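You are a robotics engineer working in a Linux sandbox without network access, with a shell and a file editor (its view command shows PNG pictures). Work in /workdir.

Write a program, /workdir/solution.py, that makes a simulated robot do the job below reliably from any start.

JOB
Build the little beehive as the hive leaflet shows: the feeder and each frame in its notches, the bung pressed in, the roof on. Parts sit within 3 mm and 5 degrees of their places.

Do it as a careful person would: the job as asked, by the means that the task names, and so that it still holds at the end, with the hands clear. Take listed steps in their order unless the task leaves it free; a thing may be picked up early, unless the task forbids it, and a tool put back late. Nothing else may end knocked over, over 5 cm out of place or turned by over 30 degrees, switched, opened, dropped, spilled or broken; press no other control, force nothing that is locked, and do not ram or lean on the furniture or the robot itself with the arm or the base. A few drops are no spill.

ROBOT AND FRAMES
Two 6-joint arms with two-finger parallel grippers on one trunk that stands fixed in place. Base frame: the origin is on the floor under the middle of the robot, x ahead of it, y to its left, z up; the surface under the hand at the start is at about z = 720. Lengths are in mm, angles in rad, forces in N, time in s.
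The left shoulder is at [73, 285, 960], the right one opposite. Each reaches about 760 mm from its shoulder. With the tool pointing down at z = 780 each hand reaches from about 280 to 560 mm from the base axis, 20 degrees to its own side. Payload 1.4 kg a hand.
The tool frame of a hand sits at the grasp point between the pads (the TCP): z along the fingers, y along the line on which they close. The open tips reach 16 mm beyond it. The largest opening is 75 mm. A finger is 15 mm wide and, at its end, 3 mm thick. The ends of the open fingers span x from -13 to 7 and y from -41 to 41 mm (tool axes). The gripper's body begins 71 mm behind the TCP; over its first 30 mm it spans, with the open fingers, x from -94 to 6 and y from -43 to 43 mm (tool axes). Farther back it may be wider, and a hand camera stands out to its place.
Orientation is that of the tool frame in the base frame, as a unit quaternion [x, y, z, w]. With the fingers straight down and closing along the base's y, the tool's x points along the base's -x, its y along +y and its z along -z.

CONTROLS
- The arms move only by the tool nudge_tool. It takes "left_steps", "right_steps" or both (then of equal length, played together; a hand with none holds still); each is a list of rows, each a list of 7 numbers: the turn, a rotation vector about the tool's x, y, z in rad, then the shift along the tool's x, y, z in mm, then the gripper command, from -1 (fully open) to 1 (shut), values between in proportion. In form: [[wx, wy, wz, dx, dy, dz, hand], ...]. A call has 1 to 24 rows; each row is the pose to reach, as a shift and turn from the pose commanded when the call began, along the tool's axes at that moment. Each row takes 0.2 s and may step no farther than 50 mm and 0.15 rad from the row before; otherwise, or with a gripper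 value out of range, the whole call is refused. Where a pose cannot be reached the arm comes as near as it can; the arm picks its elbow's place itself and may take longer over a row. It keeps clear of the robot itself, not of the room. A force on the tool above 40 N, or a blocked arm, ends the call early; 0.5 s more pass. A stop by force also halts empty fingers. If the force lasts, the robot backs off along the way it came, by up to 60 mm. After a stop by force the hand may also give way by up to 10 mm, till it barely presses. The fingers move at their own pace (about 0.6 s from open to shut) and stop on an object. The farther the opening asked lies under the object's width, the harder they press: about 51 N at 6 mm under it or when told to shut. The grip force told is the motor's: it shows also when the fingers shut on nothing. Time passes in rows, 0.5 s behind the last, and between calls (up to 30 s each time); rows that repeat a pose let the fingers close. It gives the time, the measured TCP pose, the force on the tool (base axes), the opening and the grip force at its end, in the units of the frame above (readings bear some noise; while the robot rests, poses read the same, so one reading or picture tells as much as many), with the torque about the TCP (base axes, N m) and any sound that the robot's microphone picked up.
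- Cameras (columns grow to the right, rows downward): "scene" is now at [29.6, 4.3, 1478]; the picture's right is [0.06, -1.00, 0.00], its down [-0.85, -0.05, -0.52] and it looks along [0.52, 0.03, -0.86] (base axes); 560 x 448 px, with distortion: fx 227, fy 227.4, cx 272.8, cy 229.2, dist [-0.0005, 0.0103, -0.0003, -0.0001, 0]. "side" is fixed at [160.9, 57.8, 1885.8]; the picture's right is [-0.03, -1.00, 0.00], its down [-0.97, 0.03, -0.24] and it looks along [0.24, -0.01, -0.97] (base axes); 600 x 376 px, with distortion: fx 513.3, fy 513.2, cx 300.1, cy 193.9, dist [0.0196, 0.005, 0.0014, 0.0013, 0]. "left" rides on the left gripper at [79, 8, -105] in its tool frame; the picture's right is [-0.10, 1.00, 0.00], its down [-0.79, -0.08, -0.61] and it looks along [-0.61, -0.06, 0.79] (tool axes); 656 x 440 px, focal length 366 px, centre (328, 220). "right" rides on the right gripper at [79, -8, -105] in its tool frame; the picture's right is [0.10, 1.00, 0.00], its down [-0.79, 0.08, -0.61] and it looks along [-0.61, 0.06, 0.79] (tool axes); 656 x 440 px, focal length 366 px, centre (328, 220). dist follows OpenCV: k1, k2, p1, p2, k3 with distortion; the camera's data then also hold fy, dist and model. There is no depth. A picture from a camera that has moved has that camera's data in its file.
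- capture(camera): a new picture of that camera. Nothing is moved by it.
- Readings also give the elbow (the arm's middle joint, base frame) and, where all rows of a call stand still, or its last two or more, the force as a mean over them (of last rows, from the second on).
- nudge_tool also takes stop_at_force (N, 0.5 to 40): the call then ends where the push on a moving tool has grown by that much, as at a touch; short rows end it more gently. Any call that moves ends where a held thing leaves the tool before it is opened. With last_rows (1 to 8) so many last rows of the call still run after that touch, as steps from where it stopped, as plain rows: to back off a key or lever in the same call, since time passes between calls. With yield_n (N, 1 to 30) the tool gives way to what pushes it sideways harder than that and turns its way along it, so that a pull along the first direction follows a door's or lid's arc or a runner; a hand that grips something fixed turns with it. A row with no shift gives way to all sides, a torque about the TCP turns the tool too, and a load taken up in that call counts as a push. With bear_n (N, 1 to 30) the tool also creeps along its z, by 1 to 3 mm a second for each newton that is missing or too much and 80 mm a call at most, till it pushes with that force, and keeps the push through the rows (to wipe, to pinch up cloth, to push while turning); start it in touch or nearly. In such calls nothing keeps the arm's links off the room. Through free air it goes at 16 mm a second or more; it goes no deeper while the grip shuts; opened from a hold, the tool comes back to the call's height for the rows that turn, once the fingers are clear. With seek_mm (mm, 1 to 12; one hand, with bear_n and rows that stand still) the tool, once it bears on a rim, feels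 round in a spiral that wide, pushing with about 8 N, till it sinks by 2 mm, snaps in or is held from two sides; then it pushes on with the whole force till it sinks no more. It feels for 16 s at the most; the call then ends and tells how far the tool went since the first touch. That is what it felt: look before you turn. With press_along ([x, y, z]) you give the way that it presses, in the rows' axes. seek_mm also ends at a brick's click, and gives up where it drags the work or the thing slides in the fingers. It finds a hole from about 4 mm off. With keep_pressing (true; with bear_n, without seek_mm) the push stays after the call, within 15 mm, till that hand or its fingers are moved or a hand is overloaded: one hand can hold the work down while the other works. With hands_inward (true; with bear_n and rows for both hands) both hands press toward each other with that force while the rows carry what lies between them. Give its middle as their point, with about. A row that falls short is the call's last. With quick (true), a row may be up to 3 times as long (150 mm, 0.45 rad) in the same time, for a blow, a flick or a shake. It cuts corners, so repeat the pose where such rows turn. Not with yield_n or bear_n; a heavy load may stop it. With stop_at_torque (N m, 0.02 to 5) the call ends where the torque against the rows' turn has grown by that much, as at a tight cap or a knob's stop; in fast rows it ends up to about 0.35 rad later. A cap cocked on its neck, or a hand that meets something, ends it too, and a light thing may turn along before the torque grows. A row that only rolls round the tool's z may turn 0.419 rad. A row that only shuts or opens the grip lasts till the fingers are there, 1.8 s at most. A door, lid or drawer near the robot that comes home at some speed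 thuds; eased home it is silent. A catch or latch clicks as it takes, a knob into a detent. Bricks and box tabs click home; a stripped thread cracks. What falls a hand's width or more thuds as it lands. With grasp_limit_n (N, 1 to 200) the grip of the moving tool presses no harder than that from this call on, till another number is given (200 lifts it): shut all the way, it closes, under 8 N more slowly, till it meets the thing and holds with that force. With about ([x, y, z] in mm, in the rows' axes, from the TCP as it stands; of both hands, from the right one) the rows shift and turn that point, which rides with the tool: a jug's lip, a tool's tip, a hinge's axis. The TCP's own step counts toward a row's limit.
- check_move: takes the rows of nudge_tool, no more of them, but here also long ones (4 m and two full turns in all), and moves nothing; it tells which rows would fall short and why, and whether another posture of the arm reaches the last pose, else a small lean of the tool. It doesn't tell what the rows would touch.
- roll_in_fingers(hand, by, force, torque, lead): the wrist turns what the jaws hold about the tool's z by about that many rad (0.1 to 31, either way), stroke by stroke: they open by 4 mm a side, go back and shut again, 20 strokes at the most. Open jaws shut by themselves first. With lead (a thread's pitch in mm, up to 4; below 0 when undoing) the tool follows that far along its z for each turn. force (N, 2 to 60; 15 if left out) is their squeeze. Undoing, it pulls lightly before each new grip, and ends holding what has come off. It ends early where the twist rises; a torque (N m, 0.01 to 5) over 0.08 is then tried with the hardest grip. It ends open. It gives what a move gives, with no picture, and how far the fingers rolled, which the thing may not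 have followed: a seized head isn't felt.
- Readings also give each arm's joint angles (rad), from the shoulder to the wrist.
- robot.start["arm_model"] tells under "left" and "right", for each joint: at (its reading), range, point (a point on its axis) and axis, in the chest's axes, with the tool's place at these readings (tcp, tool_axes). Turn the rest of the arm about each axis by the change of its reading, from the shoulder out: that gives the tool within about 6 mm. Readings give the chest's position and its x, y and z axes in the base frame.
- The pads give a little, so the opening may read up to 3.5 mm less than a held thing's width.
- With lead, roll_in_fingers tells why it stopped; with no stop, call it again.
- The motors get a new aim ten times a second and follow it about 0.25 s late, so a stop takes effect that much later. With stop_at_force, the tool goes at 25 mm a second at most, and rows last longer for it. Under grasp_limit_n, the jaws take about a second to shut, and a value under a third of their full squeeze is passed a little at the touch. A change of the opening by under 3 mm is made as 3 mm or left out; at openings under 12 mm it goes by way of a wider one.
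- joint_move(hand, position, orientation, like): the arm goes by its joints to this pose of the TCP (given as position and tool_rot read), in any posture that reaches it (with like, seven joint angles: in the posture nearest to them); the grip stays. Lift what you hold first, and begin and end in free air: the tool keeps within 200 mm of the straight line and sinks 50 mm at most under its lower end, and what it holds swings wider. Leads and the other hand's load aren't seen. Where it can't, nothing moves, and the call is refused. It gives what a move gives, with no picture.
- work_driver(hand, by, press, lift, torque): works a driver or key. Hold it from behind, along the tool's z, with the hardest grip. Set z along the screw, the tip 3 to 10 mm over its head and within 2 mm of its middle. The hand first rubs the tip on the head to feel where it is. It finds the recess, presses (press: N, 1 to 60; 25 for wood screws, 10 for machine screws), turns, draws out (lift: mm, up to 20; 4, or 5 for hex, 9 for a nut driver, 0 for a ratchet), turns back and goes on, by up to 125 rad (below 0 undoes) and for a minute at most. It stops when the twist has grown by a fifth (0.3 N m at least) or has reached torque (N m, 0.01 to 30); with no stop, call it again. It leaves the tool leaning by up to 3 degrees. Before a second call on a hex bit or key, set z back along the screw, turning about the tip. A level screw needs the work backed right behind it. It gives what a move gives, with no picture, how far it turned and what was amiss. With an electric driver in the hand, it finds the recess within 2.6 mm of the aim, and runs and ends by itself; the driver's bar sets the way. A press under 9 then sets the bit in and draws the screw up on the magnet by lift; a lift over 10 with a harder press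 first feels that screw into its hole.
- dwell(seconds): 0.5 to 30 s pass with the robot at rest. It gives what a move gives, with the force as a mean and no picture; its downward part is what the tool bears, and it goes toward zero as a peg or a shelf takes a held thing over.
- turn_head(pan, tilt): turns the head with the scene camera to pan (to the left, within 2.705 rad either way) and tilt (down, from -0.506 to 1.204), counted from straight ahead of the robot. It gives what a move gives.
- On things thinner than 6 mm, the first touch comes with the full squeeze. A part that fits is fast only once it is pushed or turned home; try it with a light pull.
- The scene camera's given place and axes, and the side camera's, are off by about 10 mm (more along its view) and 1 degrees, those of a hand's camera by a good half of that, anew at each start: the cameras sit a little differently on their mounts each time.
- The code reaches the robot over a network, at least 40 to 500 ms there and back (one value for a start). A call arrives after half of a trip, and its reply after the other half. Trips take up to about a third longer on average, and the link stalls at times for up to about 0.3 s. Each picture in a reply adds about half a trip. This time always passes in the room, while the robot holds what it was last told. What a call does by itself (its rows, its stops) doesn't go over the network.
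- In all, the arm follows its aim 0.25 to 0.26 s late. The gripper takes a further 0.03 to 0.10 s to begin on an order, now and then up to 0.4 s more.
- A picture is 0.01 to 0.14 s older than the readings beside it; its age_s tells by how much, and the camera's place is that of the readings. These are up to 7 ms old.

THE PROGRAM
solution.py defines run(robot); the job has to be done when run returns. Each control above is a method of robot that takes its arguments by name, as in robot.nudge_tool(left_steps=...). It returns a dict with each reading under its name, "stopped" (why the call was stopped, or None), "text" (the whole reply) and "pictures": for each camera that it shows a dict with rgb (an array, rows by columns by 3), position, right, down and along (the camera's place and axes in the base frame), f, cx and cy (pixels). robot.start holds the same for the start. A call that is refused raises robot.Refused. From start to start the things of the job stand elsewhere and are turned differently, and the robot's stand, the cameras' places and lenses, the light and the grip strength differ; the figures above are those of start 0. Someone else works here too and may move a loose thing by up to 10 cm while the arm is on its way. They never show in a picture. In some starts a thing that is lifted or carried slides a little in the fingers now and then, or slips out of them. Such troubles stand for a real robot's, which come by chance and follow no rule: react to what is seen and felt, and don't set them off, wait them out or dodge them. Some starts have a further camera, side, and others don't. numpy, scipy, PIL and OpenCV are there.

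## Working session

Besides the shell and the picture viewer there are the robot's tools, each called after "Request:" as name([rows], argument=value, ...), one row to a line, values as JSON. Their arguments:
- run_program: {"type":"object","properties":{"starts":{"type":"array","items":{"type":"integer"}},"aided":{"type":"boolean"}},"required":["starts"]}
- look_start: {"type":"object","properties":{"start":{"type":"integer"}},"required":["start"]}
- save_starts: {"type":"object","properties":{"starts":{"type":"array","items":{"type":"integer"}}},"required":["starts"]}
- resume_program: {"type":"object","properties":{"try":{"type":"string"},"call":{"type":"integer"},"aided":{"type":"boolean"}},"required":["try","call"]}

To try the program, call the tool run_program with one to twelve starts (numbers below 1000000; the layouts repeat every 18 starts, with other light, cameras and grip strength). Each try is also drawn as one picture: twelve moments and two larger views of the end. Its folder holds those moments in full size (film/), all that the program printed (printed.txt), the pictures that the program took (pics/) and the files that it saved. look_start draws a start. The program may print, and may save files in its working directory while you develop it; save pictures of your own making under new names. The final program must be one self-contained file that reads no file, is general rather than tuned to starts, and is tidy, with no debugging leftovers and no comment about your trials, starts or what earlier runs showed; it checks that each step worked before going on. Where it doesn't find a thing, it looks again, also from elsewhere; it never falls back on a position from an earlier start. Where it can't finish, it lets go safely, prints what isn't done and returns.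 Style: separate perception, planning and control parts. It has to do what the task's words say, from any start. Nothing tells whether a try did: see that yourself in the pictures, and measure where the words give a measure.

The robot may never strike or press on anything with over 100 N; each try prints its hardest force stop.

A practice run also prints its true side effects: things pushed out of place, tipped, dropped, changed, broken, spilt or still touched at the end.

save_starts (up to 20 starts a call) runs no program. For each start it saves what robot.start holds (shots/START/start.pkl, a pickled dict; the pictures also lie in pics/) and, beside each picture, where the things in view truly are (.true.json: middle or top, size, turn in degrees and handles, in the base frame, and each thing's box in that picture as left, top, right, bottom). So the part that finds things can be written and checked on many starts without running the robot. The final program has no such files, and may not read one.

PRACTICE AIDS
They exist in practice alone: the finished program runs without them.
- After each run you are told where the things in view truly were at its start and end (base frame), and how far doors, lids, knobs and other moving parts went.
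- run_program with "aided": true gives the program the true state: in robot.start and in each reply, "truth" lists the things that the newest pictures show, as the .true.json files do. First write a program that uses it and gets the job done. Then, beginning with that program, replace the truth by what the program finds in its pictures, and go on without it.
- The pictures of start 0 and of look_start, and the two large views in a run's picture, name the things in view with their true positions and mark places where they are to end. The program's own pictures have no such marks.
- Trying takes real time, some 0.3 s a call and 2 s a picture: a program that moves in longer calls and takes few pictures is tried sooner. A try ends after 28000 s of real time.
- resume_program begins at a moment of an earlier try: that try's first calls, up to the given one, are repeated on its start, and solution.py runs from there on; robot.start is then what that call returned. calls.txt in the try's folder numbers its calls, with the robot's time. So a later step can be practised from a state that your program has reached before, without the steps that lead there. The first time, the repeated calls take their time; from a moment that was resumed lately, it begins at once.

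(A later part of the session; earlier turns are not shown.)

Request:
run_program(starts=[112,120,121,115,117,122])

```text
start 112: the program ran to its end; ended at 1314 s after 703 calls; force stops 0; side effects: none; picture: runs/034_start112/film.png
truly, at the start (base frame, mm): hive box middle [431.0, 377.0, 782.0], turned -94.0 degrees; entrance slide middle [344.0, -69.0, 725.0], turned -132.0 degrees; comb frame middle [440.0, -131.0, 776.0], turned -89.0 degrees; comb frame middle [441.0, -165.0, 776.0], turned -89.0 degrees; comb frame middle [441.0, -199.0, 776.0], turned -89.0 degrees; comb frame middle [442.0, -233.0, 776.0], turned -89.0 degrees; comb frame middle [442.0, -267.0, 776.0], turned -89.0 degrees; syrup feeder middle [442.0, -301.0, 776.0], turned -89.0 degrees; crown board middle [604.0, -230.0, 743.0], turned -89.0 degrees; hive roof middle [673.0, 427.0, 761.0], turned 90.0 degrees; cork bung middle [597.0, -409.0, 741.0], turned 64.0 degrees; frame board middle [524.0, -260.0, 767.0], turned -89.0 degrees; hive floor middle [545.0, 50.0, 739.0], turned -90.0 degrees
truly, at the end (base frame, mm): hive box middle [562.0, 50.0, 802.0], turned -90.0 degrees; entrance slide middle [486.0, 50.0, 788.0], turned -90.0 degrees; comb frame middle [567.0, 135.0, 812.0], turned -90.0 degrees; comb frame middle [567.0, 101.0, 812.0], turned 90.0 degrees; comb frame middle [567.0, 67.0, 812.0], turned -90.0 degrees; comb frame middle [567.0, 33.0, 812.0], turned -90.0 degrees; comb frame middle [566.0, -1.0, 812.0], turned -90.0 degrees; syrup feeder middle [566.0, -36.0, 812.0], turned -90.0 degrees; crown board middle [568.0, 51.0, 868.0], turned -91.0 degrees; hive roof middle [530.0, 425.0, 763.0], turned 92.0 degrees; cork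 bung middle [568.0, -31.0, 868.0], turned 150.0 degrees; hive box board middle [526.0, 370.0, 725.0], turned -94.0 degrees; hive floor middle [546.0, 50.0, 739.0], turned -90.0 degrees; bottled plums jar middle [363.0, -670.0, 1003.0], turned -176.0 degrees; bottled plums jar middle [486.0, -670.0, 1003.0], turned 168.0 degrees
Trouble: the slide is out of reach.
Trouble: the slide is out of reach.
Trouble: the slide is out of reach.
Trouble: the slide is out of reach.
Trouble: the slide is out of reach.
Trouble: the bung did not go into its place.
Trouble: the left arm was stopped in row 3 (left hand): the arm was blocked (hand on something outside); the commanded pose is now the measured one.
Trouble: the left arm was stopped in row 3 (left hand): the arm was blocked (hand on something outside); the commanded pose is now the measured one.
CRASH

start 120: the program ran to its end; ended at 1044 s after 525 calls; force stops 0; side effects: none; picture: runs/034_start120/film.png
truly, at the start (base frame, mm): hive box middle [260.0, 382.0, 782.0], turned 88.0 degrees; entrance slide middle [470.0, -136.0, 735.0], turned -73.0 degrees; comb frame middle [308.0, -140.0, 776.0], turned -90.0 degrees; comb frame middle [308.0, -174.0, 776.0], turned -90.0 degrees; comb frame middle [308.0, -208.0, 776.0], turned -90.0 degrees; comb frame middle [308.0, -242.0, 776.0], turned -90.0 degrees; comb frame middle [308.0, -276.0, 776.0], turned -90.0 degrees; syrup feeder middle [308.0, -310.0, 776.0], turned -90.0 degrees; crown board middle [498.0, -340.0, 743.0], turned -63.0 degrees; hive roof middle [524.0, 394.0, 763.0], turned 170.0 degrees; cork bung middle [210.0, -401.0, 731.0], turned 104.0 degrees; hive floor middle [395.0, 50.0, 739.0], turned -90.0 degrees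; frame board middle [390.0, -270.0, 767.0], turned -90.0 degrees; bottled plums jar middle [336.0, -670.0, 1003.0], turned 168.0 degrees; hive leaflet middle [682.0, 38.0, 853.0], turned -87.0 degrees
truly, at the end (base frame, mm): hive box middle [411.0, 50.0, 802.0], turned -90.0 degrees; entrance slide middle [336.0, 49.0, 788.0], turned -90.0 degrees; comb frame middle [417.0, 135.0, 812.0], turned -90.0 degrees; comb frame middle [416.0, 101.0, 812.0], turned 90.0 degrees; comb frame middle [416.0, 67.0, 812.0], turned 90.0 degrees; comb frame middle [416.0, 33.0, 812.0], turned -90.0 degrees; comb frame middle [416.0, -1.0, 812.0], turned -90.0 degrees; syrup feeder middle [416.0, -36.0, 812.0], turned -90.0 degrees; crown board middle [416.0, 50.0, 868.0], turned -90.0 degrees; hive roof middle [417.0, 48.0, 878.0], turned 90.0 degrees; cork bung middle [415.0, -32.0, 868.0], turned -45.0 degrees; bottled plums jar middle [213.0, -670.0, 1003.0], turned -176.0 degrees; bottled plums jar middle [336.0, -670.0, 1003.0], turned 168.0 degrees
Trouble: the left arm was stopped in row 4 (left hand): the held thing left the tool; the commanded pose is now the measured one.
Trouble: the left arm was stopped in row 8 (left hand): the held thing left the tool; the commanded pose is now the measured one.
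The hive is built.

start 121: the program ran to its end; ended at 948 s after 554 calls; force stops 0; side effects: none; picture: runs/034_start121/film.png
truly, at the start (base frame, mm): hive box middle [263.0, 393.0, 782.0], turned -95.0 degrees; entrance slide middle [380.0, -504.0, 725.0], turned 167.0 degrees; comb frame middle [311.0, -133.0, 776.0], turned -89.0 degrees; comb frame middle [312.0, -167.0, 776.0], turned -89.0 degrees; comb frame middle [313.0, -201.0, 776.0], turned -89.0 degrees; comb frame middle [313.0, -235.0, 776.0], turned -89.0 degrees; comb frame middle [314.0, -269.0, 776.0], turned -89.0 degrees; syrup feeder middle [201.0, -277.0, 760.0], turned -165.0 degrees; crown board middle [527.0, -281.0, 743.0], turned 177.0 degrees; hive roof middle [505.0, 443.0, 761.0], turned -91.0 degrees; cork bung middle [438.0, -397.0, 741.0], turned 119.0 degrees; hive floor middle [395.0, 50.0, 739.0], turned -90.0 degrees; frame board middle [396.0, -261.0, 767.0], turned -89.0 degrees; bottled plums jar middle [336.0, -670.0, 1003.0], turned 168.0 degrees; hive box board middle [384.0, 374.0, 725.0], turned -90.0 degrees; bottled plums jar middle [213.0, -670.0, 1003.0], turned -176.0 degrees
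truly, at the end (base frame, mm): hive box middle [411.0, 49.0, 802.0], turned -90.0 degrees; entrance slide middle [336.0, 49.0, 788.0], turned -90.0 degrees; comb frame middle [416.0, 135.0, 812.0], turned -90.0 degrees; comb frame middle [416.0, 101.0, 812.0], turned 90.0 degrees; comb frame middle [416.0, 67.0, 812.0], turned 90.0 degrees; comb frame middle [416.0, 32.0, 812.0], turned -90.0 degrees; comb frame middle [416.0, -2.0, 812.0], turned -90.0 degrees; syrup feeder middle [416.0, -36.0, 812.0], turned -90.0 degrees; crown board middle [417.0, 50.0, 868.0], turned -90.0 degrees; hive roof middle [415.0, 49.0, 878.0], turned 90.0 degrees; cork bung middle [417.0, -32.0, 868.0], turned -165.0 degrees; bottled plums jar middle [336.0, -670.0, 1003.0], turned 168.0 degrees; bottled plums jar middle [213.0, -670.0, 1003.0], turned -176.0 degrees
The hive is built.

start 115: the program ran to its end; ended at 739 s after 450 calls; force stops 0; side effects: none; picture: runs/034_start115/film.png
truly, at the start (base frame, mm): hive box middle [337.0, 337.0, 782.0], turned -89.0 degrees; entrance slide middle [302.0, -547.0, 725.0], turned 146.0 degrees; comb frame middle [358.0, -190.0, 776.0], turned -90.0 degrees; comb frame middle [358.0, -224.0, 776.0], turned -90.0 degrees; comb frame middle [358.0, -258.0, 776.0], turned -90.0 degrees; comb frame middle [358.0, -292.0, 776.0], turned -90.0 degrees; comb frame middle [358.0, -326.0, 776.0], turned -90.0 degrees; syrup feeder middle [496.0, -513.0, 760.0], turned 120.0 degrees; crown board middle [520.0, -290.0, 743.0], turned -90.0 degrees; hive roof middle [559.0, 428.0, 760.0], turned 123.0 degrees; cork bung middle [262.0, -397.0, 731.0], turned 51.0 degrees; frame board middle [440.0, -320.0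, 767.0], turned -90.0 degrees; hive floor middle [445.0, 0.0, 739.0], turned -90.0 degrees; hive box board middle [434.0, 339.0, 725.0], turned -89.0 degrees
truly, at the end (base frame, mm): hive box middle [461.0, -1.0, 802.0], turned -90.0 degrees; entrance slide middle [386.0, -1.0, 788.0], turned -90.0 degrees; comb frame middle [466.0, 85.0, 812.0], turned 90.0 degrees; comb frame middle [466.0, 50.0, 812.0], turned -90.0 degrees; comb frame middle [467.0, 16.0, 812.0], turned -90.0 degrees; comb frame middle [466.0, -18.0, 812.0], turned -90.0 degrees; comb frame middle [466.0, -52.0, 812.0], turned -90.0 degrees; syrup feeder middle [467.0, -86.0, 812.0], turned 90.0 degrees; crown board middle [467.0, 0.0, 868.0], turned -90.0 degrees; hive roof middle [467.0, -2.0, 878.0], turned 90.0 degrees; cork bung middle [468.0, -82.0, 868.0], turned -60.0 degrees
The hive is built.

start 117: the program ran to its end; ended at 681 s after 419 calls; force stops 0; side effects: none; picture: runs/034_start117/film.png
truly, at the start (base frame, mm): hive box middle [359.0, 386.0, 782.0], turned -90.0 degrees; entrance slide middle [292.0, -436.0, 728.0], turned -84.0 degrees; comb frame middle [378.0, -136.0, 776.0], turned -92.0 degrees; comb frame middle [376.0, -170.0, 776.0], turned -92.0 degrees; comb frame middle [375.0, -204.0, 776.0], turned -92.0 degrees; comb frame middle [374.0, -238.0, 776.0], turned -92.0 degrees; comb frame middle [373.0, -272.0, 776.0], turned -92.0 degrees; syrup feeder middle [416.0, -481.0, 760.0], turned -110.0 degrees; crown board middle [536.0, -241.0, 743.0], turned -92.0 degrees; hive roof middle [594.0, 437.0, 763.0], turned -40.0 degrees; cork bung middle [260.0, -277.0, 731.0], turned 112.0 degrees; hive floor middle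 [445.0, 50.0, 739.0], turned -90.0 degrees; frame board middle [455.0, -268.0, 767.0], turned -92.0 degrees; hive box board middle [456.0, 386.0, 725.0], turned -90.0 degrees
truly, at the end (base frame, mm): hive box middle [461.0, 50.0, 802.0], turned -90.0 degrees; entrance slide middle [386.0, 51.0, 788.0], turned -90.0 degrees; comb frame middle [467.0, 134.0, 812.0], turned -90.0 degrees; comb frame middle [466.0, 101.0, 812.0], turned -90.0 degrees; comb frame middle [467.0, 67.0, 812.0], turned -90.0 degrees; comb frame middle [467.0, 32.0, 812.0], turned -90.0 degrees; comb frame middle [466.0, -2.0, 812.0], turned -90.0 degrees; syrup feeder middle [466.0, -36.0, 812.0], turned -90.0 degrees; crown board middle [468.0, 49.0, 868.0], turned -90.0 degrees; hive roof middle [466.0, 51.0, 878.0], turned -90.0 degrees; cork bung middle [468.0, -33.0, 868.0], turned 151.0 degrees; bottled plums jar middle [263.0, -670.0, 1003.0], turned -176.0 degrees; bottled plums jar middle [386.0, -670.0, 1003.0], turned 168.0 degrees; bottled ratatouille jar middle [22.0, -671.0, 1003.0], turned -166.0 degrees
The hive is built.

start 122: the program ran to its end; ended at 930 s after 451 calls; force stops 0; side effects: none; picture: runs/034_start122/film.png
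truly, at the start (base frame, mm): hive box middle [391.0, 333.0, 782.0], turned -97.0 degrees; entrance slide middle [515.0, -541.0, 725.0], turned -95.0 degrees; comb frame middle [408.0, -190.0, 776.0], turned -90.0 degrees; comb frame middle [408.0, -224.0, 776.0], turned -90.0 degrees; comb frame middle [408.0, -258.0, 776.0], turned -90.0 degrees; comb frame middle [408.0, -292.0, 776.0], turned -90.0 degrees; comb frame middle [408.0, -326.0, 776.0], turned -90.0 degrees; syrup feeder middle [399.0, -542.0, 760.0], turned -172.0 degrees; crown board middle [585.0, -350.0, 743.0], turned 90.0 degrees; hive roof middle [641.0, 375.0, 763.0], turned -26.0 degrees; cork bung middle [307.0, -246.0, 731.0], turned 152.0 degrees; frame board middle [490.0, -320.0, 767.0], turned -90.0 degrees; hive floor middle [495.0, 0.0, 739.0], turned -90.0 degrees; bottled plums jar middle [313.0, -720.0, 1003.0], turned -176.0 degrees; hive box board middle [487.0, 322.0, 725.0], turned -97.0 degrees
truly, at the end (base frame, mm): hive box middle [511.0, -1.0, 802.0], turned -90.0 degrees; entrance slide middle [436.0, 0.0, 788.0], turned -90.0 degrees; comb frame middle [517.0, 85.0, 812.0], turned 90.0 degrees; comb frame middle [515.0, 50.0, 812.0], turned -90.0 degrees; comb frame middle [517.0, 16.0, 812.0], turned -90.0 degrees; comb frame middle [516.0, -18.0, 812.0], turned -90.0 degrees; comb frame middle [516.0, -52.0, 812.0], turned -90.0 degrees; syrup feeder middle [516.0, -86.0, 812.0], turned -90.0 degrees; crown board middle [515.0, 0.0, 868.0], turned -91.0 degrees; hive roof middle [516.0, 0.0, 878.0], turned -91.0 degrees; cork bung middle [514.0, -82.0, 868.0], turned 155.0 degrees; bottled ratatouille jar middle [72.0, -721.0, 1003.0], turned -166.0 degrees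; bottled plums jar middle [313.0, -720.0, 1003.0], turned -176.0 degrees; bottled plums jar middle [436.0, -720.0, 1003.0], turned 168.0 degrees
The hive is built.
```

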